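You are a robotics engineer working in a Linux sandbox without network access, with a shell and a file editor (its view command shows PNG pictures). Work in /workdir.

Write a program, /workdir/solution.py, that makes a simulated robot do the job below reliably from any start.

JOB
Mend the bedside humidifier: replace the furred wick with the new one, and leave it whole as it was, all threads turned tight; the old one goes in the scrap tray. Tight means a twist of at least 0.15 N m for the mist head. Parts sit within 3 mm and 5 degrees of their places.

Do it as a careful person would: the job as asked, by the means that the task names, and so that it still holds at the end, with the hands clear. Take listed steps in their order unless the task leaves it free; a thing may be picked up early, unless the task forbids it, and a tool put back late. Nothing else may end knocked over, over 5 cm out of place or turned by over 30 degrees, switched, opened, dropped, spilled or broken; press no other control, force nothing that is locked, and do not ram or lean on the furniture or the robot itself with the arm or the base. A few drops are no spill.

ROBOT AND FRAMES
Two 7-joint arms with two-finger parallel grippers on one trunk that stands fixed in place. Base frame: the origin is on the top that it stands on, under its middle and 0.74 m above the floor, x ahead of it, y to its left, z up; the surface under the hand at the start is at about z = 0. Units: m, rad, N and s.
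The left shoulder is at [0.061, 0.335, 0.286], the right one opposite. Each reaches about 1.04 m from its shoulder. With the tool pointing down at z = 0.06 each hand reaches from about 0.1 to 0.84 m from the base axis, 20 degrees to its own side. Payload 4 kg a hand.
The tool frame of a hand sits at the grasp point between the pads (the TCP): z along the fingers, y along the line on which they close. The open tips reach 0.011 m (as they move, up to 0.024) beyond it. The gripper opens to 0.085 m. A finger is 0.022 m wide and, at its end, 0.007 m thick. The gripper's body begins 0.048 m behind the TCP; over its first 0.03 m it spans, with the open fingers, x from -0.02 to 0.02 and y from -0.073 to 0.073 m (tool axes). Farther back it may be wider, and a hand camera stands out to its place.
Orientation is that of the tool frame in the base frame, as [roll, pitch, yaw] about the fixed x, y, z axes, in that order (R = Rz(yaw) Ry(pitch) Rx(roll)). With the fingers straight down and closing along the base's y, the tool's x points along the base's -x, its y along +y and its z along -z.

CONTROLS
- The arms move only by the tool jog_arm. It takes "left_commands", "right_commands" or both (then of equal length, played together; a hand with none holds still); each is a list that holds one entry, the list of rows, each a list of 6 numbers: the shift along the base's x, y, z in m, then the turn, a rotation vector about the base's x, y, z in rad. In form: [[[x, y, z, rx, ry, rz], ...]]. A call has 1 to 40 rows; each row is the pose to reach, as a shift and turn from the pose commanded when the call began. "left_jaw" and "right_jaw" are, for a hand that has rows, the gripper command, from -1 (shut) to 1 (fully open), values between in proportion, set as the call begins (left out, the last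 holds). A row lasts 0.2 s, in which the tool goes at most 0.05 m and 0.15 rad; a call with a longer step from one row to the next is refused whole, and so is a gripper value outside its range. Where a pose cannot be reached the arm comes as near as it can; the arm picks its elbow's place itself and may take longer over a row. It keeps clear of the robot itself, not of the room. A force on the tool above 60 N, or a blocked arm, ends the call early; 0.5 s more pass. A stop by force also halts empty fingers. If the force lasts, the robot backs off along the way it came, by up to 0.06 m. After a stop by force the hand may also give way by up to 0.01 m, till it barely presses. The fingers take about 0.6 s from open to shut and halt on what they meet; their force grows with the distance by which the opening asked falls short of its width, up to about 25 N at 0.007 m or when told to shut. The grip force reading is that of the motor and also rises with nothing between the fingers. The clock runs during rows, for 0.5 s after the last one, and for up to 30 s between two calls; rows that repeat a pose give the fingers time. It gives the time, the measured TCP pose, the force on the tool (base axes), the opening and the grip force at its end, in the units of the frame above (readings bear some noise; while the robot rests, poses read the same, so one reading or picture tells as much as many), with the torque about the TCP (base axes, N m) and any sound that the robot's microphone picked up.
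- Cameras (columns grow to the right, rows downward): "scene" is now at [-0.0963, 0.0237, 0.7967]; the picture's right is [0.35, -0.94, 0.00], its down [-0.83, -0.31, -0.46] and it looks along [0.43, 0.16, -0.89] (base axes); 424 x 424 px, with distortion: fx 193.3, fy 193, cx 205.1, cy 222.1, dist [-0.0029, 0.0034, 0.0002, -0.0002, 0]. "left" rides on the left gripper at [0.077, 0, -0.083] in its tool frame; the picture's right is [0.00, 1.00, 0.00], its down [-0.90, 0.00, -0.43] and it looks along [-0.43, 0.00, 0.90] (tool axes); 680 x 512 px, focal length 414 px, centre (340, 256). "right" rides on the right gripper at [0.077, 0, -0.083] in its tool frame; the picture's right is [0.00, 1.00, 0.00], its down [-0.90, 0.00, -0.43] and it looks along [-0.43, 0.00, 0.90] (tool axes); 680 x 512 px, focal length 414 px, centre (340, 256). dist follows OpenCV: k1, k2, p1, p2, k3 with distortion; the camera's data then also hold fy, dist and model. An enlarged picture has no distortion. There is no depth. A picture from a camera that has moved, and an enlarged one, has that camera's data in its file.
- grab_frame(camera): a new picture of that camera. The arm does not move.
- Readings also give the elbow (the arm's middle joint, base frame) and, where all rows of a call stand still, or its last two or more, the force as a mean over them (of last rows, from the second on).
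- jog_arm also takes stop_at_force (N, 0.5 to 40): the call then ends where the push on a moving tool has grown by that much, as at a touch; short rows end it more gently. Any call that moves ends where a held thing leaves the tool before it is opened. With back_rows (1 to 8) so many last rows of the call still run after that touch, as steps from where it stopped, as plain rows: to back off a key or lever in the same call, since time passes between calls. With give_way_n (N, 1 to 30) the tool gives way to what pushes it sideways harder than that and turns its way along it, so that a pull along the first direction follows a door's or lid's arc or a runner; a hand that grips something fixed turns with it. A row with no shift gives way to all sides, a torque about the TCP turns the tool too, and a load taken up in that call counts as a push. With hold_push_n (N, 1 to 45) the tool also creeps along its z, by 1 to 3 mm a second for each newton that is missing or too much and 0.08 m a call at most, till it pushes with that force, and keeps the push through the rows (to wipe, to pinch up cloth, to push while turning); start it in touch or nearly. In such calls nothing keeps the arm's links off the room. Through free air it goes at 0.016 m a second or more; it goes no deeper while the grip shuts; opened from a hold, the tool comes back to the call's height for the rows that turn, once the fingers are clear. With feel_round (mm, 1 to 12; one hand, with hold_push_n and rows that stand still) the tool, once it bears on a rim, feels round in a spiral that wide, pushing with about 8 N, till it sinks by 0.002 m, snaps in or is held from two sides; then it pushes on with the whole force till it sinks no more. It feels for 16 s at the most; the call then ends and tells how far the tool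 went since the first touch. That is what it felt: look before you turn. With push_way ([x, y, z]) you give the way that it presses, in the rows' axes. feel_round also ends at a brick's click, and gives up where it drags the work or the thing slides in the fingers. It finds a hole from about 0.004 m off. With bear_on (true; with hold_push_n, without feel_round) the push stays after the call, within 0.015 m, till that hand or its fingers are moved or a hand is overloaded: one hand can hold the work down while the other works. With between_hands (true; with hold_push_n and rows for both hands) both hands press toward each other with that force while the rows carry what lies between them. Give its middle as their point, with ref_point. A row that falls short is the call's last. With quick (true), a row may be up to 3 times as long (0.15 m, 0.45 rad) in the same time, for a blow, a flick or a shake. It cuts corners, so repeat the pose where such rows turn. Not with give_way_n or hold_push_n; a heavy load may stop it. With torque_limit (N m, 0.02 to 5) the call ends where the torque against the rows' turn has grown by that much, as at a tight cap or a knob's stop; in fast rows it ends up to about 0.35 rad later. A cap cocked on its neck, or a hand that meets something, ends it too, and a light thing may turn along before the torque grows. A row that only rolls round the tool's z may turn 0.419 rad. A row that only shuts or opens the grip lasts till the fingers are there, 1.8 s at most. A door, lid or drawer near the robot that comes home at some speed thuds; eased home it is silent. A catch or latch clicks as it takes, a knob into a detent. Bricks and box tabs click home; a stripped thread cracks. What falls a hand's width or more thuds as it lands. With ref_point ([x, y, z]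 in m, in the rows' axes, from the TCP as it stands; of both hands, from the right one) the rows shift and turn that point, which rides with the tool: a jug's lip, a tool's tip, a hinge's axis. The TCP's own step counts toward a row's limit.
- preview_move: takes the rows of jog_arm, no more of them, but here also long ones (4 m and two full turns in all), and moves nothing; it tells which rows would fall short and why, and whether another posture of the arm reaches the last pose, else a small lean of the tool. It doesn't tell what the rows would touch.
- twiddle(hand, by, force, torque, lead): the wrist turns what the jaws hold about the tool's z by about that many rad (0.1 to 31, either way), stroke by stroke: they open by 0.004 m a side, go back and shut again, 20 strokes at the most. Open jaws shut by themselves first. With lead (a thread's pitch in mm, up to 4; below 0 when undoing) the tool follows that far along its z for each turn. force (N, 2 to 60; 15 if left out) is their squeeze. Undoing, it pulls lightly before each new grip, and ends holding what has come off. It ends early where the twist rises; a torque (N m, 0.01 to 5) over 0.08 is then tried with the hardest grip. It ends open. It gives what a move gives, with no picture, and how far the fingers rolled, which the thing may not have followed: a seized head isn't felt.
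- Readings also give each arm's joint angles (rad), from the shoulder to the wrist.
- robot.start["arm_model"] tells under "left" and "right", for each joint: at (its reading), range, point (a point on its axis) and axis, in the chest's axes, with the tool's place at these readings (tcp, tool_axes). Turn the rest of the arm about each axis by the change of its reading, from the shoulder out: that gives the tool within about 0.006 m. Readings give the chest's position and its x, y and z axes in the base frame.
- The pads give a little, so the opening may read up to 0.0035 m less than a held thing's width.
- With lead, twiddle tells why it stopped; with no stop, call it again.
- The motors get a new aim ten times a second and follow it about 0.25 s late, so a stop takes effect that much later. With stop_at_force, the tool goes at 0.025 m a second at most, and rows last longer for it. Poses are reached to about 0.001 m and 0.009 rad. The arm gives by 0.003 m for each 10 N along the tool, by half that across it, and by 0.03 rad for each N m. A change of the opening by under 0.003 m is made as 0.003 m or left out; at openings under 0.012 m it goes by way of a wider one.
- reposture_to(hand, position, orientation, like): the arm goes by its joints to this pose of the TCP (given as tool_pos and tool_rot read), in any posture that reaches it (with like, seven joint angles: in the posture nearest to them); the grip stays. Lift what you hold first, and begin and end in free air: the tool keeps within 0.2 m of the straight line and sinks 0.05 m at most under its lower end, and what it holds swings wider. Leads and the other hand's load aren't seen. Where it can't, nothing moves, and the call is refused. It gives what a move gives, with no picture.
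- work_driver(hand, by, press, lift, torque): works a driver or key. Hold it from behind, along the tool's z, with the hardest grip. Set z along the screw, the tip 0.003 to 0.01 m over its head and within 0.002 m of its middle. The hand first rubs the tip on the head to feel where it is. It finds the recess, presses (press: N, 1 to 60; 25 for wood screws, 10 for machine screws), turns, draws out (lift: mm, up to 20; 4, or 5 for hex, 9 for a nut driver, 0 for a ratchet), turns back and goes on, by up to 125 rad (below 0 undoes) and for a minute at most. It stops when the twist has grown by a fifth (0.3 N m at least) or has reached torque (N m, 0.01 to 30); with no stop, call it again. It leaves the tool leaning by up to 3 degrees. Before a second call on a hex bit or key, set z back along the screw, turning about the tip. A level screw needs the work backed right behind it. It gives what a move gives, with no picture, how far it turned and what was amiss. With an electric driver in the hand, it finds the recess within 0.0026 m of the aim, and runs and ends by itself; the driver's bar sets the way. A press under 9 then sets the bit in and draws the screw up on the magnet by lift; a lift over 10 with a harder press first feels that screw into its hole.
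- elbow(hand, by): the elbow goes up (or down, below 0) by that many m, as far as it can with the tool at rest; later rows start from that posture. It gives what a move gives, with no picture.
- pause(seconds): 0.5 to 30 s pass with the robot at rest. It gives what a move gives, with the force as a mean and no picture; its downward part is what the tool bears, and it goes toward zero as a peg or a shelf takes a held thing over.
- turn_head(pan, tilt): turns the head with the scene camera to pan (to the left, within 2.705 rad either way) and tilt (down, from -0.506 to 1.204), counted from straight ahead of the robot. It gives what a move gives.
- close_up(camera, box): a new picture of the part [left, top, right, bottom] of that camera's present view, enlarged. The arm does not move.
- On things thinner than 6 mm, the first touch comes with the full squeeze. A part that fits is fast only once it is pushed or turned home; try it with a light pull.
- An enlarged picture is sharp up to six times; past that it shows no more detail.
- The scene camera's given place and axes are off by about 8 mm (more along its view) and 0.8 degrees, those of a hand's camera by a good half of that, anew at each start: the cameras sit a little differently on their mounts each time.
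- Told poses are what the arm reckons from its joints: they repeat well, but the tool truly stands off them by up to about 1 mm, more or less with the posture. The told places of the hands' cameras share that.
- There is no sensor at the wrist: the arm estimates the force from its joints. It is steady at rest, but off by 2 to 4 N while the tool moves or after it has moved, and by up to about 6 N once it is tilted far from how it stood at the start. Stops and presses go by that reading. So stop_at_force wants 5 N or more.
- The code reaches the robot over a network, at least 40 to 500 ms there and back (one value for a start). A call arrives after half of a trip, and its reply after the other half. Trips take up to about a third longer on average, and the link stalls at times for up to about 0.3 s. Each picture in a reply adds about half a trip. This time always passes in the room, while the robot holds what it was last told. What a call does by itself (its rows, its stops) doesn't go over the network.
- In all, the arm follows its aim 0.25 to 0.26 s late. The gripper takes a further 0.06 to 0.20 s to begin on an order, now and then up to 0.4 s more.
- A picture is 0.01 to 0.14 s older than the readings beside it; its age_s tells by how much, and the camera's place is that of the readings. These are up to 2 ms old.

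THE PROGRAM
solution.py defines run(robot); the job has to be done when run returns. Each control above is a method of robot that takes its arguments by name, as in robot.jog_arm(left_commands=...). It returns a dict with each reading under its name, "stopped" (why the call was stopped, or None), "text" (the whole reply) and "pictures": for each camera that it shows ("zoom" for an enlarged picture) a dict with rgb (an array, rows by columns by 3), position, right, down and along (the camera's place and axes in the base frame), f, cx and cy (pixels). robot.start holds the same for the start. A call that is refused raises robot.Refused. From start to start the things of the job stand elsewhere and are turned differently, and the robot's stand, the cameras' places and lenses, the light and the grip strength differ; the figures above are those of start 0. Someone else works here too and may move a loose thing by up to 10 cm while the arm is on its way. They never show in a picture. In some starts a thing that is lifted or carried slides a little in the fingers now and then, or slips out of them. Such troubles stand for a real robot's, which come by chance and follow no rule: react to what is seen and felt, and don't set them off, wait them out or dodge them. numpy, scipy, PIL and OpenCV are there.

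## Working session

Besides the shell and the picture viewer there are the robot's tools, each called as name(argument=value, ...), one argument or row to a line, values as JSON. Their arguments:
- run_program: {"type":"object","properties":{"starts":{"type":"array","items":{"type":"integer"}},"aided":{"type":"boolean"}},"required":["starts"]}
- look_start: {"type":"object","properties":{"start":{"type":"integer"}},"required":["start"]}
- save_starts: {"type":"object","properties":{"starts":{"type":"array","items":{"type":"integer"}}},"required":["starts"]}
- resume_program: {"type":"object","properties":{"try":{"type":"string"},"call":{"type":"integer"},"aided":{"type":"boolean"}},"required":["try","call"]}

Start 0 reads:
time: 0.0
left_tool_pos: [0.4495, 0.4783, 0.3502]
left_tool_rot: [3.14, 0.0, 3.142]
left_wrist_force: [0.1, -0.2, 0.0]
left_wrist_torque: [0.0, -0.03, -0.02]
left_width: 0.0852
left_finger_force: 0.0
left_joint angles: [0.096, 0.271, 0.63, 1.445, -0.159, 1.477, -2.611]
left_elbow: [0.1759, 0.325, 0.6901]
right_tool_pos: [0.3719, 0.0558, 0.3291]
right_tool_rot: [-3.141, 0.0, 3.14]
right_wrist_force: [0.1, -0.5, 0.1]
right_wrist_torque: [0.09, 0.06, -0.04]
right_width: 0.0852
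right_finger_force: 0.0
right_joint angles: [0.887, 0.45, -0.002, 1.204, 0.0, 1.489, 2.251]
right_elbow: [0.1801, -0.192, 0.6652]
chest position: [0.0001, 0.0002, 0.2857]
chest axes: [[1.0, 0.0, 0.0], [0.0, 1.0, 0.0], [0.0, 0.0, 1.0]]
head pan, tilt: [0.356, 1.098]
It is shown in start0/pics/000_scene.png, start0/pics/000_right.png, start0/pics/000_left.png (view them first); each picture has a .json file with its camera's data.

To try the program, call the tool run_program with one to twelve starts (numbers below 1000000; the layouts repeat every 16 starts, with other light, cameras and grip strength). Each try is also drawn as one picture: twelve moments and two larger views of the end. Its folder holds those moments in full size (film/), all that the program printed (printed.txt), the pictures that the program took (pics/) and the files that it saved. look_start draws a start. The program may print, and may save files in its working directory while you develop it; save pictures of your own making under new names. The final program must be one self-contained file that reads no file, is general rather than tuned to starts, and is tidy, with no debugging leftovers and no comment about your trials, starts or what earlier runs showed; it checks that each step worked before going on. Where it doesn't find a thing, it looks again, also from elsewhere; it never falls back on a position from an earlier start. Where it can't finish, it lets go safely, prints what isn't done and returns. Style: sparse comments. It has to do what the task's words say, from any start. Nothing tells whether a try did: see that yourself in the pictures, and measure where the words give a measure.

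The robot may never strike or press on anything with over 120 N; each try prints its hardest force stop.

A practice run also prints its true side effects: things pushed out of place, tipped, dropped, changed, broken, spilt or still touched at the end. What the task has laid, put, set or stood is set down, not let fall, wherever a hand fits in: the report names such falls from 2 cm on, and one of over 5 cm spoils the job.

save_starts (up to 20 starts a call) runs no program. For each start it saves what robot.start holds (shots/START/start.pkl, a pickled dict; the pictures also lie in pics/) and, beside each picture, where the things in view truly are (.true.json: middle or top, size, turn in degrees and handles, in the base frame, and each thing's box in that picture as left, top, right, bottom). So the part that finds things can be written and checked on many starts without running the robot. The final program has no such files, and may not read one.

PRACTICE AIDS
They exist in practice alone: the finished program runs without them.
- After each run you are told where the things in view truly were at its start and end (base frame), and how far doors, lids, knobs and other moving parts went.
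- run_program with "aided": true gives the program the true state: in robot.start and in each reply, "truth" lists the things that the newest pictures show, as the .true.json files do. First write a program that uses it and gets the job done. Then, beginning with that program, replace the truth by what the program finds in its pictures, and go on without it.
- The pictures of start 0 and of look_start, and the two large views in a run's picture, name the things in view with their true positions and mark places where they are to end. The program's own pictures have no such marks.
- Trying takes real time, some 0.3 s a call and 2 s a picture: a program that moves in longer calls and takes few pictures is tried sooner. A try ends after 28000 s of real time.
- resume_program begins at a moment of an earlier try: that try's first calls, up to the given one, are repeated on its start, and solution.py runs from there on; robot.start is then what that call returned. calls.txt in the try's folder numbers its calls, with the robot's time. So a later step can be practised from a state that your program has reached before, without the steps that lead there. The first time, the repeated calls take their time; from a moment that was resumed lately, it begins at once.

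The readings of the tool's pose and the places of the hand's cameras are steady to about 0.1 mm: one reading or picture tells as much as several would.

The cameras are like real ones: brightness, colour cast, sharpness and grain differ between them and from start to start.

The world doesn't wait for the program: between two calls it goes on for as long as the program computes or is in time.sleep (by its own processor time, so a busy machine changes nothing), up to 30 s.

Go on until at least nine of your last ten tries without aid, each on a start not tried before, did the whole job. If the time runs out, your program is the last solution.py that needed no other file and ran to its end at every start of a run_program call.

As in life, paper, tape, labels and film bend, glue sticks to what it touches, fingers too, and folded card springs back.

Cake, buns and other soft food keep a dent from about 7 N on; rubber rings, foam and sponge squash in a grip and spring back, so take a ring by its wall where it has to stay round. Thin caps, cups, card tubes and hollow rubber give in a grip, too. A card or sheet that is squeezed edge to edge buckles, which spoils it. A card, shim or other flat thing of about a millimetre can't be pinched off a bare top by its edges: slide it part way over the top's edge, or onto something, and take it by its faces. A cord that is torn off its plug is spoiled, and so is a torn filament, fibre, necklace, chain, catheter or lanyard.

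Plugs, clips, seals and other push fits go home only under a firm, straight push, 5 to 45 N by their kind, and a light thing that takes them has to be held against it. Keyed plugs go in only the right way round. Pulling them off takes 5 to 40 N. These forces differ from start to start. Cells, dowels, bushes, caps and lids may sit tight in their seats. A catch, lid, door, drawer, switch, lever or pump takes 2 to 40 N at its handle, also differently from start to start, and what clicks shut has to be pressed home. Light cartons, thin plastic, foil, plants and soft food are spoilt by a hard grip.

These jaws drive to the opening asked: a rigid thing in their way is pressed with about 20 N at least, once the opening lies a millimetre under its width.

```bash
cd /workdir; ls -laR . | head -50; cat start0/pics/*.json
```

```text
.:
total 16
drwxr-xr-x  4 agent agent 4096 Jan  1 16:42 .
drwxr-xr-x 22 root  root  4096 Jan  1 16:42 ..
drwxr-xr-x  2 agent agent 4096 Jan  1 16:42 pics
drwxr-xr-x  3 agent agent 4096 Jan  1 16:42 start0

./pics:
total 8
drwxr-xr-x 2 agent agent 4096 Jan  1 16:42 .
drwxr-xr-x 4 agent agent 4096 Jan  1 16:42 ..

./start0:
total 12
drwxr-xr-x 3 agent agent 4096 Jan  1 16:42 .
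drwxr-xr-x 4 agent agent 4096 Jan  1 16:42 ..
drwxr-xr-x 2 agent agent 4096 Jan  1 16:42 pics

./start0/pics:
total 1100
drwxr-xr-x 2 agent agent   4096 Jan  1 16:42 .
drwxr-xr-x 3 agent agent   4096 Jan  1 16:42 ..
-rw-r--r-- 1 agent agent    194 Jan  1  1970 000_left.json
-rw-r--r-- 1 agent agent 383676 Jan  1  1970 000_left.png
-rw-r--r-- 1 agent agent    194 Jan  1  1970 000_right.json
-rw-r--r-- 1 agent agent 486590 Jan  1  1970 000_right.png
-rw-r--r-- 1 agent agent    277 Jan  1  1970 000_scene.json
-rw-r--r-- 1 agent agent 231413 Jan  1  1970 000_scene.png
{"position": [0.3722, 0.4784, 0.4323], "right": [-0.0022, 1.0, 0.0022], "down": [0.9027, 0.001, 0.4304], "along": [0.4304, 0.0029, -0.9027], "f": 413.7, "cx": 340.0, "cy": 256.0, "age_s": 0.047}{"position": [0.2953, 0.056, 0.4125], "right": [0.0001, 1.0, 0.0011], "down": [0.9032, -0.0005, 0.4292], "along": [0.4292, 0.0009, -0.9032], "f": 413.7, "cx": 340.0, "cy": 256.0, "age_s": 0.025}{"position": [-0.0963, 0.0237, 0.7967], "right": [0.3491, -0.9371, 0.0], "down": [-0.8343, -0.3108, -0.4554], "along": [0.4267, 0.159, -0.8903], "f": 193.3, "cx": 205.1, "cy": 222.1, "fy": 193.0, "dist": [-0.0029, 0.0034, 0.0002, -0.0002, 0], "model": "radial", "age_s": 0.019}
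```

View /workdir/start0/pics/000_scene.png

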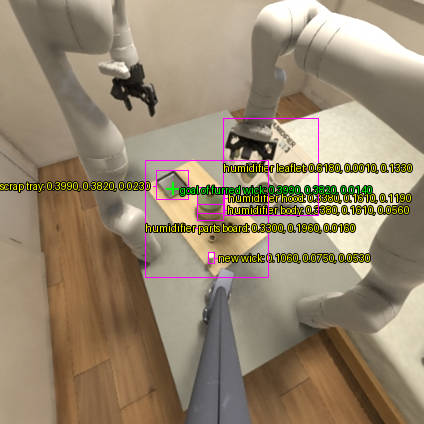

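View /workdir/start0/pics/000_right.png

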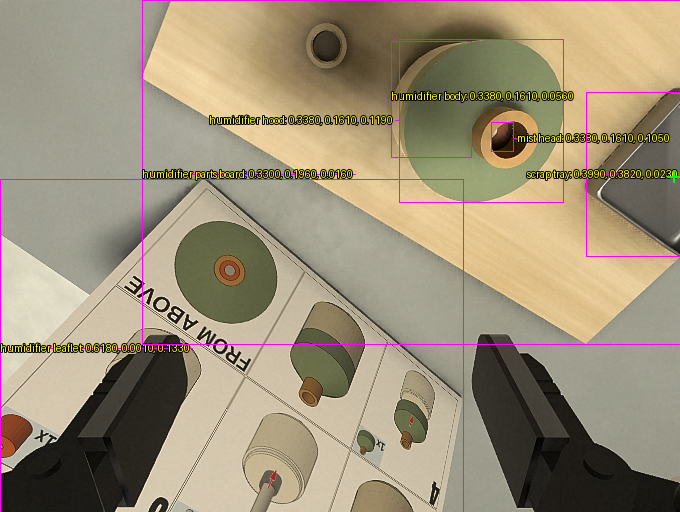

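View /workdir/start0/pics/000_left.png

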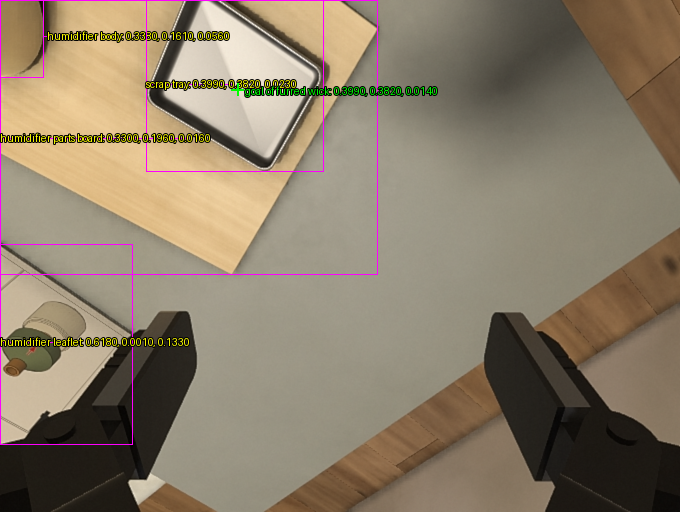

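save_starts(
  starts=[0,1,2,3,4,5,6,7,8,9,10,11,12,13,14,15],
)

```text
shots/0: start.pkl, pics/000_scene.true.json, pics/000_right.true.json, pics/000_left.true.json
shots/1: start.pkl, pics/000_scene.true.json, pics/000_right.true.json, pics/000_left.true.json
shots/2: start.pkl, pics/000_scene.true.json, pics/000_right.true.json, pics/000_left.true.json
shots/3: start.pkl, pics/000_scene.true.json, pics/000_right.true.json, pics/000_left.true.json
shots/4: start.pkl, pics/000_scene.true.json, pics/000_right.true.json, pics/000_left.true.json
shots/5: start.pkl, pics/000_scene.true.json, pics/000_right.true.json, pics/000_left.true.json
shots/6: start.pkl, pics/000_scene.true.json, pics/000_right.true.json, pics/000_left.true.json
shots/7: start.pkl, pics/000_scene.true.json, pics/000_right.true.json, pics/000_left.true.json
shots/8: start.pkl, pics/000_scene.true.json, pics/000_right.true.json, pics/000_left.true.json
shots/9: start.pkl, pics/000_scene.true.json, pics/000_right.true.json, pics/000_left.true.json
shots/10: start.pkl, pics/000_scene.true.json, pics/000_right.true.json, pics/000_left.true.json
shots/11: start.pkl, pics/000_scene.true.json, pics/000_right.true.json, pics/000_left.true.json
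shots/12: start.pkl, pics/000_scene.true.json, pics/000_right.true.json, pics/000_left.true.json
shots/13: start.pkl, pics/000_scene.true.json, pics/000_right.true.json, pics/000_left.true.json
shots/14: start.pkl, pics/000_scene.true.json, pics/000_right.true.json, pics/000_left.true.json
shots/15: start.pkl, pics/000_scene.true.json, pics/000_right.true.json, pics/000_left.true.json
```

```bash
cd /workdir; nproc; free -g; python3 -c "import cv2, scipy, numpy, sys; print(cv2.__version__, scipy.__version__, numpy.__version__, sys.version)"; pip list 2>/dev/null | head -50
```

```text
2
               total        used        free      shared  buff/cache   available
Mem:               3           0           3           0           0           3
Swap:              0           0           0
4.12.0 1.16.1 2.3.5 3.13.15 (main, Aug  5 2026, 12:25:43) [GCC 15.3.0]
```

```bash
cd /workdir; ls shots/0 shots/0/pics; cat shots/0/pics/*.true.json; python3 -c "
import pickle
s=pickle.load(open('shots/0/start.pkl','rb'))
for k,v in s.items():
    if k=='pictures':
        for c,p in v.items(): print(c,{a:(b if a!='rgb' else b.shape) for a,b in p.items()})
    else: print(k,v)
"
```

```text
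shots/0:
pics
start.pkl

shots/0/pics:
000_left.json
000_left.png
000_left.true.json
000_right.json
000_right.png
000_right.true.json
000_scene.json
000_scene.png
000_scene.true.json
{"time_s": 0.0, "things": [{"name": "humidifier body", "centre": [0.338, 0.161, 0.056], "size": [0.112, 0.112, 0.092], "yaw": -131.0, "tilt": 0, "foot_top_z": [0.01, 0.102], "box": [0, 0, 43, 77]}, {"name": "new wick", "centre": [0.106, 0.075, 0.053], "size": [0.022, 0.022, 0.086], "yaw": -115.0, "tilt": 0, "foot_top_z": [0.01, 0.096]}, {"name": "humidifier hood", "centre": [0.338, 0.161, 0.119], "size": [0.112, 0.112, 0.082], "yaw": -131.0, "tilt": 0, "foot_top_z": [0.078, 0.16]}, {"name": "mist head", "centre": [0.338, 0.161, 0.105], "size": [0.044, 0.044, 0.034], "yaw": -131.0, "tilt": 0, "foot_top_z": [0.088, 0.122]}, {"name": "scrap tray inside", "top": [0.399, 0.382, 0.014], "size": [0.124, 0.104], "yaw": -122.0}, {"name": "humidifier leaflet", "centre": [0.618, 0.001, 0.133], "size": [0.42, 0.193, 0.265], "yaw": -135.0, "tilt": 0, "foot_top_z": [0.0, 0.265], "box": [0, 244, 132, 444]}, {"name": "scrap tray", "centre": [0.399, 0.382, 0.023], "size": [0.13, 0.11, 0.025], "yaw": -122.0, "tilt": 0, "foot_top_z": [0.01, 0.035], "box": [146, 0, 323, 171]}, {"name": "humidifier parts board", "centre": [0.33, 0.196, 0.016], "size": [0.56, 0.3, 0.032], "yaw": -122.0, "tilt": 0, "foot_top_z": [0.0, 0.032], "box": [0, 0, 377, 274]}]}{"time_s": 0.0, "things": [{"name": "humidifier body", "centre": [0.338, 0.161, 0.056], "size": [0.112, 0.112, 0.092], "yaw": -131.0, "tilt": 0, "foot_top_z": [0.01, 0.102], "box": [391, 41, 471, 157]}, {"name": "new wick", "centre": [0.106, 0.075, 0.053], "size": [0.022, 0.022, 0.086], "yaw": -115.0, "tilt": 0, "foot_top_z": [0.01, 0.096]}, {"name": "humidifier hood",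 "centre": [0.338, 0.161, 0.119], "size": [0.112, 0.112, 0.082], "yaw": -131.0, "tilt": 0, "foot_top_z": [0.078, 0.16], "box": [399, 39, 563, 202]}, {"name": "mist head", "centre": [0.338, 0.161, 0.105], "size": [0.044, 0.044, 0.034], "yaw": -131.0, "tilt": 0, "foot_top_z": [0.088, 0.122], "box": [491, 122, 513, 151]}, {"name": "scrap tray inside", "top": [0.399, 0.382, 0.014], "size": [0.124, 0.104], "yaw": -122.0}, {"name": "humidifier leaflet", "centre": [0.618, 0.001, 0.133], "size": [0.42, 0.193, 0.265], "yaw": -135.0, "tilt": 0, "foot_top_z": [0.0, 0.265], "box": [0, 179, 463, 512]}, {"name": "scrap tray", "centre": [0.399, 0.382, 0.023], "size": [0.13, 0.11, 0.025], "yaw": -122.0, "tilt": 0, "foot_top_z": [0.01, 0.035], "box": [586, 92, 680, 256]}, {"name": "humidifier parts board", "centre": [0.33, 0.196, 0.016], "size": [0.56, 0.3, 0.032], "yaw": -122.0, "tilt": 0, "foot_top_z": [0.0, 0.032], "box": [142, 0, 680, 344]}]}{"time_s": 0.0, "things": [{"name": "humidifier body", "centre": [0.338, 0.161, 0.056], "size": [0.112, 0.112, 0.092], "yaw": -131.0, "tilt": 0, "foot_top_z": [0.01, 0.102], "box": [197, 204, 223, 220]}, {"name": "new wick", "centre": [0.106, 0.075, 0.053], "size": [0.022, 0.022, 0.086], "yaw": -115.0, "tilt": 0, "foot_top_z": [0.01, 0.096], "box": [208, 252, 214, 263]}, {"name": "humidifier hood", "centre": [0.338, 0.161, 0.119], "size": [0.112, 0.112, 0.082], "yaw": -131.0, "tilt": 0, "foot_top_z": [0.078, 0.16], "box": [197, 187, 224, 213]}, {"name": "mist head", "centre": [0.338, 0.161, 0.105], "size": [0.044, 0.044, 0.034], "yaw": -131.0, "tilt": 0, "foot_top_z": [0.088, 0.122]}, {"name": "scrap tray inside", "top": [0.399, 0.382, 0.014], "size": [0.124, 0.104], "yaw": -122.0}, {"name": "humidifier leaflet", "centre": [0.618, 0.001, 0.133],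 "size": [0.42, 0.193, 0.265], "yaw": -135.0, "tilt": 0, "foot_top_z": [0.0, 0.265], "box": [223, 118, 318, 215]}, {"name": "scrap tray", "centre": [0.399, 0.382, 0.023], "size": [0.13, 0.11, 0.025], "yaw": -122.0, "tilt": 0, "foot_top_z": [0.01, 0.035], "box": [156, 170, 188, 199]}, {"name": "humidifier parts board", "centre": [0.33, 0.196, 0.016], "size": [0.56, 0.3, 0.032], "yaw": -122.0, "tilt": 0, "foot_top_z": [0.0, 0.032], "box": [145, 160, 268, 277]}]}stopped None
text time: 0.0
left_tool_pos: [0.4495, 0.4783, 0.3502]
left_tool_rot: [3.14, 0.0, 3.142]
left_wrist_force: [0.1, -0.2, 0.0]
left_wrist_torque: [0.0, -0.03, -0.02]
left_width: 0.0852
left_finger_force: 0.0
left_joint angles: [0.096, 0.271, 0.63, 1.445, -0.159, 1.477, -2.611]
left_elbow: [0.1759, 0.325, 0.6901]
right_tool_pos: [0.3719, 0.0558, 0.3291]
right_tool_rot: [-3.141, 0.0, 3.14]
right_wrist_force: [0.1, -0.5, 0.1]
right_wrist_torque: [0.09, 0.06, -0.04]
right_width: 0.0852
right_finger_force: 0.0
right_joint angles: [0.887, 0.45, -0.002, 1.204, 0.0, 1.489, 2.251]
right_elbow: [0.1801, -0.192, 0.6652]
chest position: [0.0001, 0.0002, 0.2857]
chest axes: [[1.0, 0.0, 0.0], [0.0, 1.0, 0.0], [0.0, 0.0, 1.0]]
head pan, tilt: [0.356, 1.098]
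time 0.0
left_tool_pos [0.4495, 0.4783, 0.3502]
left_tool_rot [3.14, 0.0, 3.142]
left_wrist_force [0.1, -0.2, 0.0]
left_wrist_torque [0.0, -0.03, -0.02]
left_width 0.0852
left_finger_force 0.0
left_joint angles [0.096, 0.271, 0.63, 1.445, -0.159, 1.477, -2.611]
left_elbow [0.1759, 0.325, 0.6901]
right_tool_pos [0.3719, 0.0558, 0.3291]
right_tool_rot [-3.141, 0.0, 3.14]
right_wrist_force [0.1, -0.5, 0.1]
right_wrist_torque [0.09, 0.06, -0.04]
right_width 0.0852
right_finger_force 0.0
right_joint angles [0.887, 0.45, -0.002, 1.204, 0.0, 1.489, 2.251]
right_elbow [0.1801, -0.192, 0.6652]
chest position [0.0001, 0.0002, 0.2857]
chest axes [[1.0, 0.0, 0.0], [0.0, 1.0, 0.0], [0.0, 0.0, 1.0]]
head pan, tilt [0.356, 1.098]
scene {'position': array([-0.0963,  0.0237,  0.7967]), 'right': array([ 0.3491, -0.9371,  0.    ]), 'down': array([-0.8343, -0.3108, -0.4554]), 'along': array([ 0.4267,  0.159 , -0.8903]), 'f': 193.3, 'cx': 205.1, 'cy': 222.1, 'fy': 193.0, 'dist': array([-0.0029,  0.0034,  0.0002, -0.0002,  0.    ]), 'model': 'radial', 'age_s': 0.019, 'rgb': (424, 424, 3)}
right {'position': array([0.2953, 0.056 , 0.4125]), 'right': array([1.0e-04, 1.0e+00, 1.1e-03]), 'down': array([ 9.032e-01, -5.000e-04,  4.292e-01]), 'along': array([ 4.292e-01,  9.000e-04, -9.032e-01]), 'f': 413.7, 'cx': 340.0, 'cy': 256.0, 'age_s': 0.025, 'rgb': (512, 680, 3)}
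left {'position': array([0.3722, 0.4784, 0.4323]), 'right': array([-0.0022,  1.    ,  0.0022]), 'down': array([0.9027, 0.001 , 0.4304]), 'along': array([ 0.4304,  0.0029, -0.9027]), 'f': 413.7, 'cx': 340.0, 'cy': 256.0, 'age_s': 0.047, 'rgb': (512, 680, 3)}
arm_model {'left': {'at': [0.09617, 0.27105, 0.62954, 1.44496, -0.1583, 1.47585, -2.61171], 'range': [[-3.05433, 3.05433], [-2.19911, 2.19911], [-3.05433, 3.05433], [0.03491, 2.53073], [-3.05433, 3.05433], [-2.04204, 2.04204], [-3.05433, 3.05433]], 'point': [[0.06, 0.33, -0.1283], [0.0605, 0.3354, 0.0], [0.1172, 0.3363, 0.2027], [0.1764, 0.3254, 0.4044], [0.3584, 0.425, 0.3839], [0.4495, 0.4782, 0.374], [0.4497, 0.4783, 0.2065]], 'axis': [[0.0, 0.0, -1.0], [0.0961, 0.9954, 0.0], [0.2665, -0.0257, 0.9635], [-0.487, 0.859, 0.1576], [0.8586, 0.504, -0.0937], [-0.5062, 0.8624, 0.0007], [0.0006, 0.0012, -1.0]], 'slides': [False, False, False, False, False, False, False], 'tcp': [0.4498, 0.4784, 0.0645], 'tool_axes': [[-1.0, -0.0008, -0.0006], [-0.0008, 1.0, 0.0012], [0.0006, 0.0012, -1.0]]}, 'right': {'at': [0.8875, 0.44977, -0.00087, 1.20358, -0.00017, 1.48824, 2.252], 'range': [[-3.05433, 3.05433], [-2.19911, 2.19911], [-3.05433, 3.05433], [0.03491, 2.53073], [-3.05433, 3.05433], [-2.04204, 2.04204], [-3.05433, 3.05433]], 'point': [[0.06, -0.33, -0.1283], [0.0642, -0.3334, 0.0], [0.1269, -0.2665, 0.1895], [0.1797, -0.1915, 0.3789], [0.3057, -0.0263, 0.3617], [0.3722, 0.0557, 0.353], [0.372, 0.0559, 0.1855]], 'axis': [[0.0, 0.0, 1.0], [-0.7755, 0.6314, 0.0], [-0.2745, -0.3372, -0.9005], [-0.776, 0.6307, 0.0004], [-0.6286, -0.7734, 0.0826], [-0.776, 0.6307, 0.0005], [0.0005, -0.0002, 1.0]], 'slides': [False, False, False, False, False, False, False], 'tcp': [0.3719, 0.0559, 0.0435], 'tool_axes': [[-1.0, 0.0014, 0.0005], [0.0014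, 1.0, 0.0002], [-0.0005, 0.0002, -1.0]]}}
```

```bash
cd /workdir; cat > summ.py <<'E'
import json,pickle,sys,glob,os
for s in sorted(int(os.path.basename(d)) for d in glob.glob('shots/*')):
    T={}
    for c in ['scene','left','right']:
        for t in json.load(open(f'shots/{s}/pics/000_{c}.true.json'))['things']:
            T[t['name']]=t
    st=pickle.load(open(f'shots/{s}/start.pkl','rb'))
    print('==',s,st['left_tool_pos'],st['right_tool_pos'],st['head pan, tilt'],st['chest position'],st['pictures']['scene']['position'],st['pictures']['scene']['f'],st['pictures']['left']['f'], st['pictures']['scene']['rgb'].shape)
    for n,t in sorted(T.items()):
        print('   ',n,t.get('centre',t.get('top')),t['size'],t['yaw'],t.get('foot_top_z'))
E
python3 summ.py
python3 -c "
from PIL import Image
W=Image.new('RGB',(424*4,424*4))
for s in range(16):
    W.paste(Image.open(f'shots/{s}/pics/000_scene.png'),((s%4)*424,(s//4)*424))
W.save('pics/scenes.png')
for c in ['left','right']:
  W=Image.new('RGB',(510*4,384*4))
  for s in range(16):
    W.paste(Image.open(f'shots/{s}/pics/000_{c}.png').resize((510,384)),((s%4)*510,(s//4)*384))
  W.save(f'pics/{c}s.png')
"
```

```text
== 0 [0.4495, 0.4783, 0.3502] [0.3719, 0.0558, 0.3291] [0.356, 1.098] [0.0001, 0.0002, 0.2857] [-0.0963  0.0237  0.7967] 193.3 413.7 (424, 424, 3)
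    humidifier body [0.338, 0.161, 0.056] [0.112, 0.112, 0.092] -131.0 [0.01, 0.102]
    humidifier hood [0.338, 0.161, 0.119] [0.112, 0.112, 0.082] -131.0 [0.078, 0.16]
    humidifier leaflet [0.618, 0.001, 0.133] [0.42, 0.193, 0.265] -135.0 [0.0, 0.265]
    humidifier parts board [0.33, 0.196, 0.016] [0.56, 0.3, 0.032] -122.0 [0.0, 0.032]
    mist head [0.338, 0.161, 0.105] [0.044, 0.044, 0.034] -131.0 [0.088, 0.122]
    new wick [0.106, 0.075, 0.053] [0.022, 0.022, 0.086] -115.0 [0.01, 0.096]
    scrap tray [0.399, 0.382, 0.023] [0.13, 0.11, 0.025] -122.0 [0.01, 0.035]
    scrap tray inside [0.399, 0.382, 0.014] [0.124, 0.104] -122.0 None
== 1 [0.4468, 0.1084, 0.2878] [0.4169, -0.3491, 0.2797] [-0.154, 1.066] [-0.0, -0.0001, 0.2858] [-0.0904 -0.0108  0.7989] 178.5 413.7 (424, 424, 3)
    humidifier body [0.27, -0.085, 0.056] [0.112, 0.112, 0.092] -90.0 [0.01, 0.102]
    humidifier hood [0.27, -0.085, 0.119] [0.112, 0.112, 0.082] -90.0 [0.078, 0.16]
    humidifier leaflet [0.626, -0.248, 0.133] [0.42, 0.193, 0.265] -85.0 [0.0, 0.265]
    humidifier parts board [0.325, -0.05, 0.016] [0.56, 0.3, 0.032] -93.0 [0.0, 0.032]
    new wick [0.307, -0.203, 0.053] [0.022, 0.022, 0.086] -109.0 [0.01, 0.096]
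    scrap tray [0.296, 0.147, 0.023] [0.13, 0.11, 0.025] -93.0 [0.01, 0.035]
    scrap tray inside [0.296, 0.147, 0.014] [0.124, 0.104] -93.0 None
== 2 [0.3587, 0.1127, 0.3774] [0.3797, -0.2598, 0.378] [-0.215, 1.091] [-0.0001, -0.0001, 0.2858] [-0.0929 -0.0146  0.7972] 170.1 413.7 (424, 424, 3)
    humidifier body [0.385, -0.057, 0.056] [0.112, 0.112, 0.092] -70.0 [0.01, 0.102]
    humidifier hood [0.385, -0.057, 0.119] [0.112, 0.112, 0.082] -70.0 [0.078, 0.16]
    humidifier leaflet [0.651, -0.105, 0.133] [0.42, 0.193, 0.265] -90.0 [0.0, 0.265]
    humidifier parts board [0.369, -0.076, 0.016] [0.56, 0.3, 0.032] -91.0 [0.0, 0.032]
    mist head [0.385, -0.057, 0.105] [0.044, 0.044, 0.034] -70.0 [0.088, 0.122]
    new wick [0.159, -0.233, 0.011] [0.022, 0.022, 0.086] 88.0 [-0.001, 0.023]
    scrap tray [0.334, 0.12, 0.023] [0.13, 0.11, 0.025] -91.0 [0.01, 0.035]
    scrap tray inside [0.334, 0.12, 0.014] [0.124, 0.104] -91.0 None
== 3 [0.4243, 0.3397, 0.3662] [0.3739, -0.0374, 0.286] [0.138, 1.021] [0.0001, 0.0, 0.286] [-0.0868  0.0102  0.8022] 180.6 413.7 (424, 424, 3)
    humidifier body [0.264, 0.084, 0.056] [0.112, 0.112, 0.092] -133.0 [0.01, 0.102]
    humidifier hood [0.264, 0.084, 0.119] [0.112, 0.112, 0.082] -133.0 [0.078, 0.16]
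    humidifier leaflet [0.595, -0.007, 0.133] [0.42, 0.193, 0.265] -89.0 [0.0, 0.265]
    humidifier parts board [0.3, 0.049, 0.016] [0.56, 0.3, 0.032] -85.0 [0.0, 0.032]
    new wick [0.265, -0.169, 0.053] [0.022, 0.022, 0.086] -66.0 [0.01, 0.096]
    scrap tray [0.244, 0.24, 0.023] [0.13, 0.11, 0.025] -85.0 [0.01, 0.035]
    scrap tray inside [0.244, 0.24, 0.014] [0.124, 0.104] -85.0 None
== 4 [0.386, 0.2502, 0.3766] [0.361, -0.1071, 0.3627] [0.297, 1.117] [-0.0, -0.0001, 0.2859] [-0.0964  0.0195  0.7954] 167.5 413.7 (424, 424, 3)
    humidifier body [0.265, 0.038, 0.056] [0.112, 0.112, 0.092] -105.0 [0.01, 0.102]
    humidifier hood [0.265, 0.038, 0.119] [0.112, 0.112, 0.082] -105.0 [0.078, 0.16]
    humidifier leaflet [0.614, -0.063, 0.133] [0.42, 0.193, 0.265] -94.0 [0.0, 0.265]
    humidifier parts board [0.311, 0.005, 0.016] [0.56, 0.3, 0.032] -93.0 [0.0, 0.032]
    mist head [0.265, 0.038, 0.105] [0.044, 0.044, 0.034] -105.0 [0.088, 0.122]
    new wick [0.301, -0.167, 0.053] [0.022, 0.022, 0.086] -101.0 [0.01, 0.096]
    scrap tray [0.283, 0.202, 0.023] [0.13, 0.11, 0.025] -93.0 [0.01, 0.035]
    scrap tray inside [0.283, 0.202, 0.014] [0.124, 0.104] -93.0 None
== 5 [0.3689, 0.0739, 0.3209] [0.4643, -0.2837, 0.3023] [-0.232, 0.984] [-0.0001, -0.0001, 0.2859] [-0.0856 -0.0175  0.805 ] 175.1 413.7 (424, 424, 3)
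    humidifier body [0.271, -0.075, 0.056] [0.112, 0.112, 0.092] -115.0 [0.01, 0.102]
    humidifier hood [0.271, -0.075, 0.119] [0.112, 0.112, 0.082] -115.0 [0.078, 0.16]
    humidifier leaflet [0.624, 0.029, 0.133] [0.42, 0.193, 0.265] -88.0 [0.0, 0.265]
    humidifier parts board [0.314, -0.039, 0.016] [0.56, 0.3, 0.032] -97.0 [0.0, 0.032]
    mist head [0.271, -0.075, 0.105] [0.044, 0.044, 0.034] -115.0 [0.088, 0.122]
    new wick [0.206, -0.204, 0.053] [0.022, 0.022, 0.086] 43.0 [0.01, 0.096]
    scrap tray [0.299, 0.159, 0.023] [0.13, 0.11, 0.025] -97.0 [0.01, 0.035]
    scrap tray inside [0.299, 0.159, 0.014] [0.124, 0.104] -97.0 None
== 6 [0.4257, 0.1737, 0.3531] [0.4902, -0.2347, 0.2971] [-0.232, 1.086] [-0.0001, -0.0001, 0.2856] [-0.0929 -0.0159  0.7976] 190.9 413.7 (424, 424, 3)
    humidifier body [0.398, -0.04, 0.056] [0.112, 0.112, 0.092] -86.0 [0.01, 0.102]
    humidifier hood [0.398, -0.04, 0.119] [0.112, 0.112, 0.082] -86.0 [0.078, 0.16]
    humidifier leaflet [0.637, -0.07, 0.133] [0.42, 0.193, 0.265] -91.0 [0.0, 0.265]
    humidifier parts board [0.339, 0.005, 0.016] [0.56, 0.3, 0.032] -96.0 [0.0, 0.032]
    mist head [0.398, -0.04, 0.105] [0.044, 0.044, 0.034] -86.0 [0.088, 0.122]
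    new wick [0.209, -0.073, 0.053] [0.022, 0.022, 0.086] 70.0 [0.01, 0.096]
    scrap tray [0.251, 0.069, 0.023] [0.13, 0.11, 0.025] 61.0 [0.01, 0.035]
    scrap tray inside [0.251, 0.069, 0.014] [0.124, 0.104] 61.0 None
== 7 [0.4228, 0.1815, 0.3088] [0.4486, -0.1015, 0.3066] [0.176, 1.152] [-0.0001, -0.0001, 0.2858] [-0.0973  0.0112  0.7932] 216.1 413.7 (424, 424, 3)
    humidifier body [0.324, 0.031, 0.056] [0.112, 0.112, 0.092] -97.0 [0.01, 0.102]
    humidifier hood [0.324, 0.031, 0.119] [0.112, 0.112, 0.082] -97.0 [0.078, 0.16]
    humidifier leaflet [0.63, -0.095, 0.133] [0.42, 0.193, 0.265] -89.0 [0.0, 0.265]
    humidifier parts board [0.317, 0.041, 0.016] [0.56, 0.3, 0.032] -80.0 [0.0, 0.032]
    mist head [0.324, 0.031, 0.105] [0.044, 0.044, 0.034] -97.0 [0.088, 0.122]
    new wick [0.302, -0.162, 0.053] [0.022, 0.022, 0.086] -7.0 [0.01, 0.096]
    scrap tray [0.245, 0.227, 0.023] [0.13, 0.11, 0.025] -80.0 [0.01, 0.035]
    scrap tray inside [0.245, 0.227, 0.014] [0.124, 0.104] -80.0 None
== 8 [0.3903, 0.244, 0.324] [0.4321, -0.1574, 0.2809] [0.22, 0.942] [-0.0001, 0.0001, 0.2857] [-0.0827  0.0173  0.8082] 180.3 413.7 (424, 424, 3)
    humidifier body [0.258, 0.04, 0.056] [0.112, 0.112, 0.092] -74.0 [0.01, 0.102]
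    humidifier hood [0.258, 0.04, 0.119] [0.112, 0.112, 0.082] -74.0 [0.078, 0.16]
    humidifier leaflet [0.614, 0.179, 0.133] [0.42, 0.193, 0.265] -90.0 [0.0, 0.265]
    humidifier parts board [0.317, 0.02, 0.016] [0.56, 0.3, 0.032] -91.0 [0.0, 0.032]
    new wick [0.221, -0.216, 0.053] [0.022, 0.022, 0.086] 100.0 [0.01, 0.096]
    scrap tray [0.281, 0.216, 0.023] [0.13, 0.11, 0.025] -91.0 [0.01, 0.035]
    scrap tray inside [0.281, 0.216, 0.014] [0.124, 0.104] -91.0 None
== 9 [0.4353, 0.1476, 0.3405] [0.4816, -0.2521, 0.3039] [0.026, 0.991] [-0.0002, -0.0001, 0.2857] [-0.0819  0.0021  0.8011] 172.8 413.7 (424, 424, 3)
    humidifier body [0.386, -0.011, 0.056] [0.112, 0.112, 0.092] -46.0 [0.01, 0.102]
    humidifier hood [0.386, -0.011, 0.119] [0.112, 0.112, 0.082] -46.0 [0.078, 0.16]
    humidifier leaflet [0.636, -0.092, 0.133] [0.42, 0.193, 0.265] -90.0 [0.0, 0.265]
    humidifier parts board [0.338, -0.036, 0.016] [0.56, 0.3, 0.032] -91.0 [0.0, 0.032]
    mist head [0.386, -0.011, 0.105] [0.044, 0.044, 0.034] -46.0 [0.088, 0.122]
    new wick [0.235, -0.166, 0.053] [0.022, 0.022, 0.086] 150.0 [0.01, 0.096]
    scrap tray [0.302, 0.159, 0.023] [0.13, 0.11, 0.025] -91.0 [0.01, 0.035]
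    scrap tray inside [0.302, 0.159, 0.014] [0.124, 0.104] -91.0 None
== 10 [0.3675, 0.082, 0.3739] [0.4085, -0.2113, 0.3611] [-0.234, 1.176] [-0.0, 0.0, 0.2857] [-0.0999 -0.0142  0.7917] 212.3 413.7 (424, 424, 3)
    humidifier body [0.326, -0.048, 0.056] [0.112, 0.112, 0.092] -142.0 [0.01, 0.102]
    humidifier hood [0.326, -0.048, 0.119] [0.112, 0.112, 0.082] -142.0 [0.078, 0.16]
    humidifier leaflet [0.645, -0.062, 0.133] [0.42, 0.193, 0.265] -92.0 [0.0, 0.265]
    humidifier parts board [0.329, -0.075, 0.016] [0.56, 0.3, 0.032] -97.0 [0.0, 0.032]
    mist head [0.326, -0.048, 0.105] [0.044, 0.044, 0.034] -142.0 [0.088, 0.122]
    new wick [0.222, -0.173, 0.053] [0.022, 0.022, 0.086] 104.0 [0.01, 0.096]
    scrap tray [0.311, 0.124, 0.023] [0.13, 0.11, 0.025] -97.0 [0.01, 0.035]
    scrap tray inside [0.311, 0.124, 0.014] [0.124, 0.104] -97.0 None
== 11 [0.4366, 0.145, 0.3081] [0.4936, -0.2262, 0.296] [0.133, 1.201] [-0.0, -0.0, 0.286] [-0.1008  0.008   0.7902] 209.4 413.7 (424, 424, 3)
    humidifier body [0.246, -0.086, 0.056] [0.112, 0.112, 0.092] -63.0 [0.01, 0.102]
    humidifier hood [0.246, -0.086, 0.119] [0.112, 0.112, 0.082] -63.0 [0.078, 0.16]
    humidifier leaflet [0.585, -0.191, 0.133] [0.42, 0.193, 0.265] -90.0 [0.0, 0.265]
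    humidifier parts board [0.278, -0.034, 0.016] [0.56, 0.3, 0.032] -88.0 [0.0, 0.032]
    new wick [0.261, 0.06, 0.053] [0.022, 0.022, 0.086] -172.0 [0.01, 0.096]
    scrap tray [0.233, 0.16, 0.023] [0.13, 0.11, 0.025] -88.0 [0.01, 0.035]
    scrap tray inside [0.233, 0.16, 0.014] [0.124, 0.104] -88.0 None
== 12 [0.3856, 0.251, 0.3623] [0.4396, -0.1356, 0.3331] [-0.014, 0.915] [0.0001, 0.0, 0.2858] [-0.0789 -0.0011  0.8105] 170.2 413.7 (424, 424, 3)
    humidifier body [0.277, 0.015, 0.056] [0.112, 0.112, 0.092] -137.0 [0.01, 0.102]
    humidifier hood [0.277, 0.015, 0.119] [0.112, 0.112, 0.082] -137.0 [0.078, 0.16]
    humidifier leaflet [0.585, -0.033, 0.133] [0.42, 0.193, 0.265] -83.0 [0.0, 0.265]
    humidifier parts board [0.281, -0.023, 0.016] [0.56, 0.3, 0.032] -90.0 [0.0, 0.032]
    new wick [0.286, -0.094, 0.053] [0.022, 0.022, 0.086] -15.0 [0.01, 0.096]
    scrap tray [0.239, 0.172, 0.023] [0.13, 0.11, 0.025] -90.0 [0.01, 0.035]
    scrap tray inside [0.239, 0.172, 0.014] [0.124, 0.104] -90.0 None
== 13 [0.4435, 0.1188, 0.3274] [0.379, -0.2601, 0.3681] [0.009, 0.923] [0.0, -0.0, 0.2856] [-7.950e-02  7.000e-04  8.097e-01] 174.3 413.7 (424, 424, 3)
    humidifier body [0.266, -0.04, 0.056] [0.112, 0.112, 0.092] -102.0 [0.01, 0.102]
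    humidifier hood [0.266, -0.04, 0.119] [0.112, 0.112, 0.082] -102.0 [0.078, 0.16]
    humidifier leaflet [0.601, -0.18, 0.133] [0.42, 0.193, 0.265] -91.0 [0.0, 0.265]
    humidifier parts board [0.29, -0.011, 0.016] [0.56, 0.3, 0.032] -95.0 [0.0, 0.032]
    new wick [0.236, -0.237, 0.053] [0.022, 0.022, 0.086] 21.0 [0.01, 0.096]
    scrap tray [0.266, 0.186, 0.023] [0.13, 0.11, 0.025] -95.0 [0.01, 0.035]
    scrap tray inside [0.266, 0.186, 0.014] [0.124, 0.104] -95.0 None
== 14 [0.3902, 0.2436, 0.3377] [0.4437, -0.1213, 0.3052] [0.281, 0.822] [-0.0, 0.0, 0.2859] [-0.0767  0.0241  0.8183] 224.8 413.7 (424, 424, 3)
    humidifier body [0.565, 0.108, 0.056] [0.112, 0.112, 0.092] -142.0 [0.01, 0.102]
    humidifier hood [0.565, 0.108, 0.119] [0.112, 0.112, 0.082] -142.0 [0.078, 0.16]
    humidifier leaflet [0.535, -0.266, 0.133] [0.42, 0.193, 0.265] 173.0 [0.0, 0.265]
    humidifier parts board [0.606, 0.105, 0.016] [0.56, 0.3, 0.032] -179.0 [0.0, 0.032]
    new wick [0.43, 0.099, 0.053] [0.022, 0.022, 0.086] 1.0 [0.01, 0.096]
    scrap tray inside [0.801, 0.147, 0.014] [0.124, 0.104] -179.0 None
== 15 [0.3943, 0.5637, 0.2873] [0.3762, 0.0081, 0.3266] [0.621, 0.888] [-0.0001, -0.0001, 0.2859] [-0.0927  0.0481  0.8126] 195.6 413.7 (424, 424, 3)
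    humidifier body [0.327, 0.325, 0.056] [0.112, 0.112, 0.092] -109.0 [0.01, 0.102]
    humidifier hood [0.327, 0.325, 0.119] [0.112, 0.112, 0.082] -109.0 [0.078, 0.16]
    humidifier leaflet [0.517, -0.086, 0.133] [0.42, 0.193, 0.265] -141.0 [0.0, 0.265]
    humidifier parts board [0.368, 0.252, 0.016] [0.56, 0.3, 0.032] -127.0 [0.0, 0.032]
    new wick [0.251, 0.076, 0.053] [0.022, 0.022, 0.086] 8.0 [0.01, 0.096]
    scrap tray [0.455, 0.431, 0.023] [0.13, 0.11, 0.025] -127.0 [0.01, 0.035]
    scrap tray inside [0.455, 0.431, 0.014] [0.124, 0.104] -127.0 None
```

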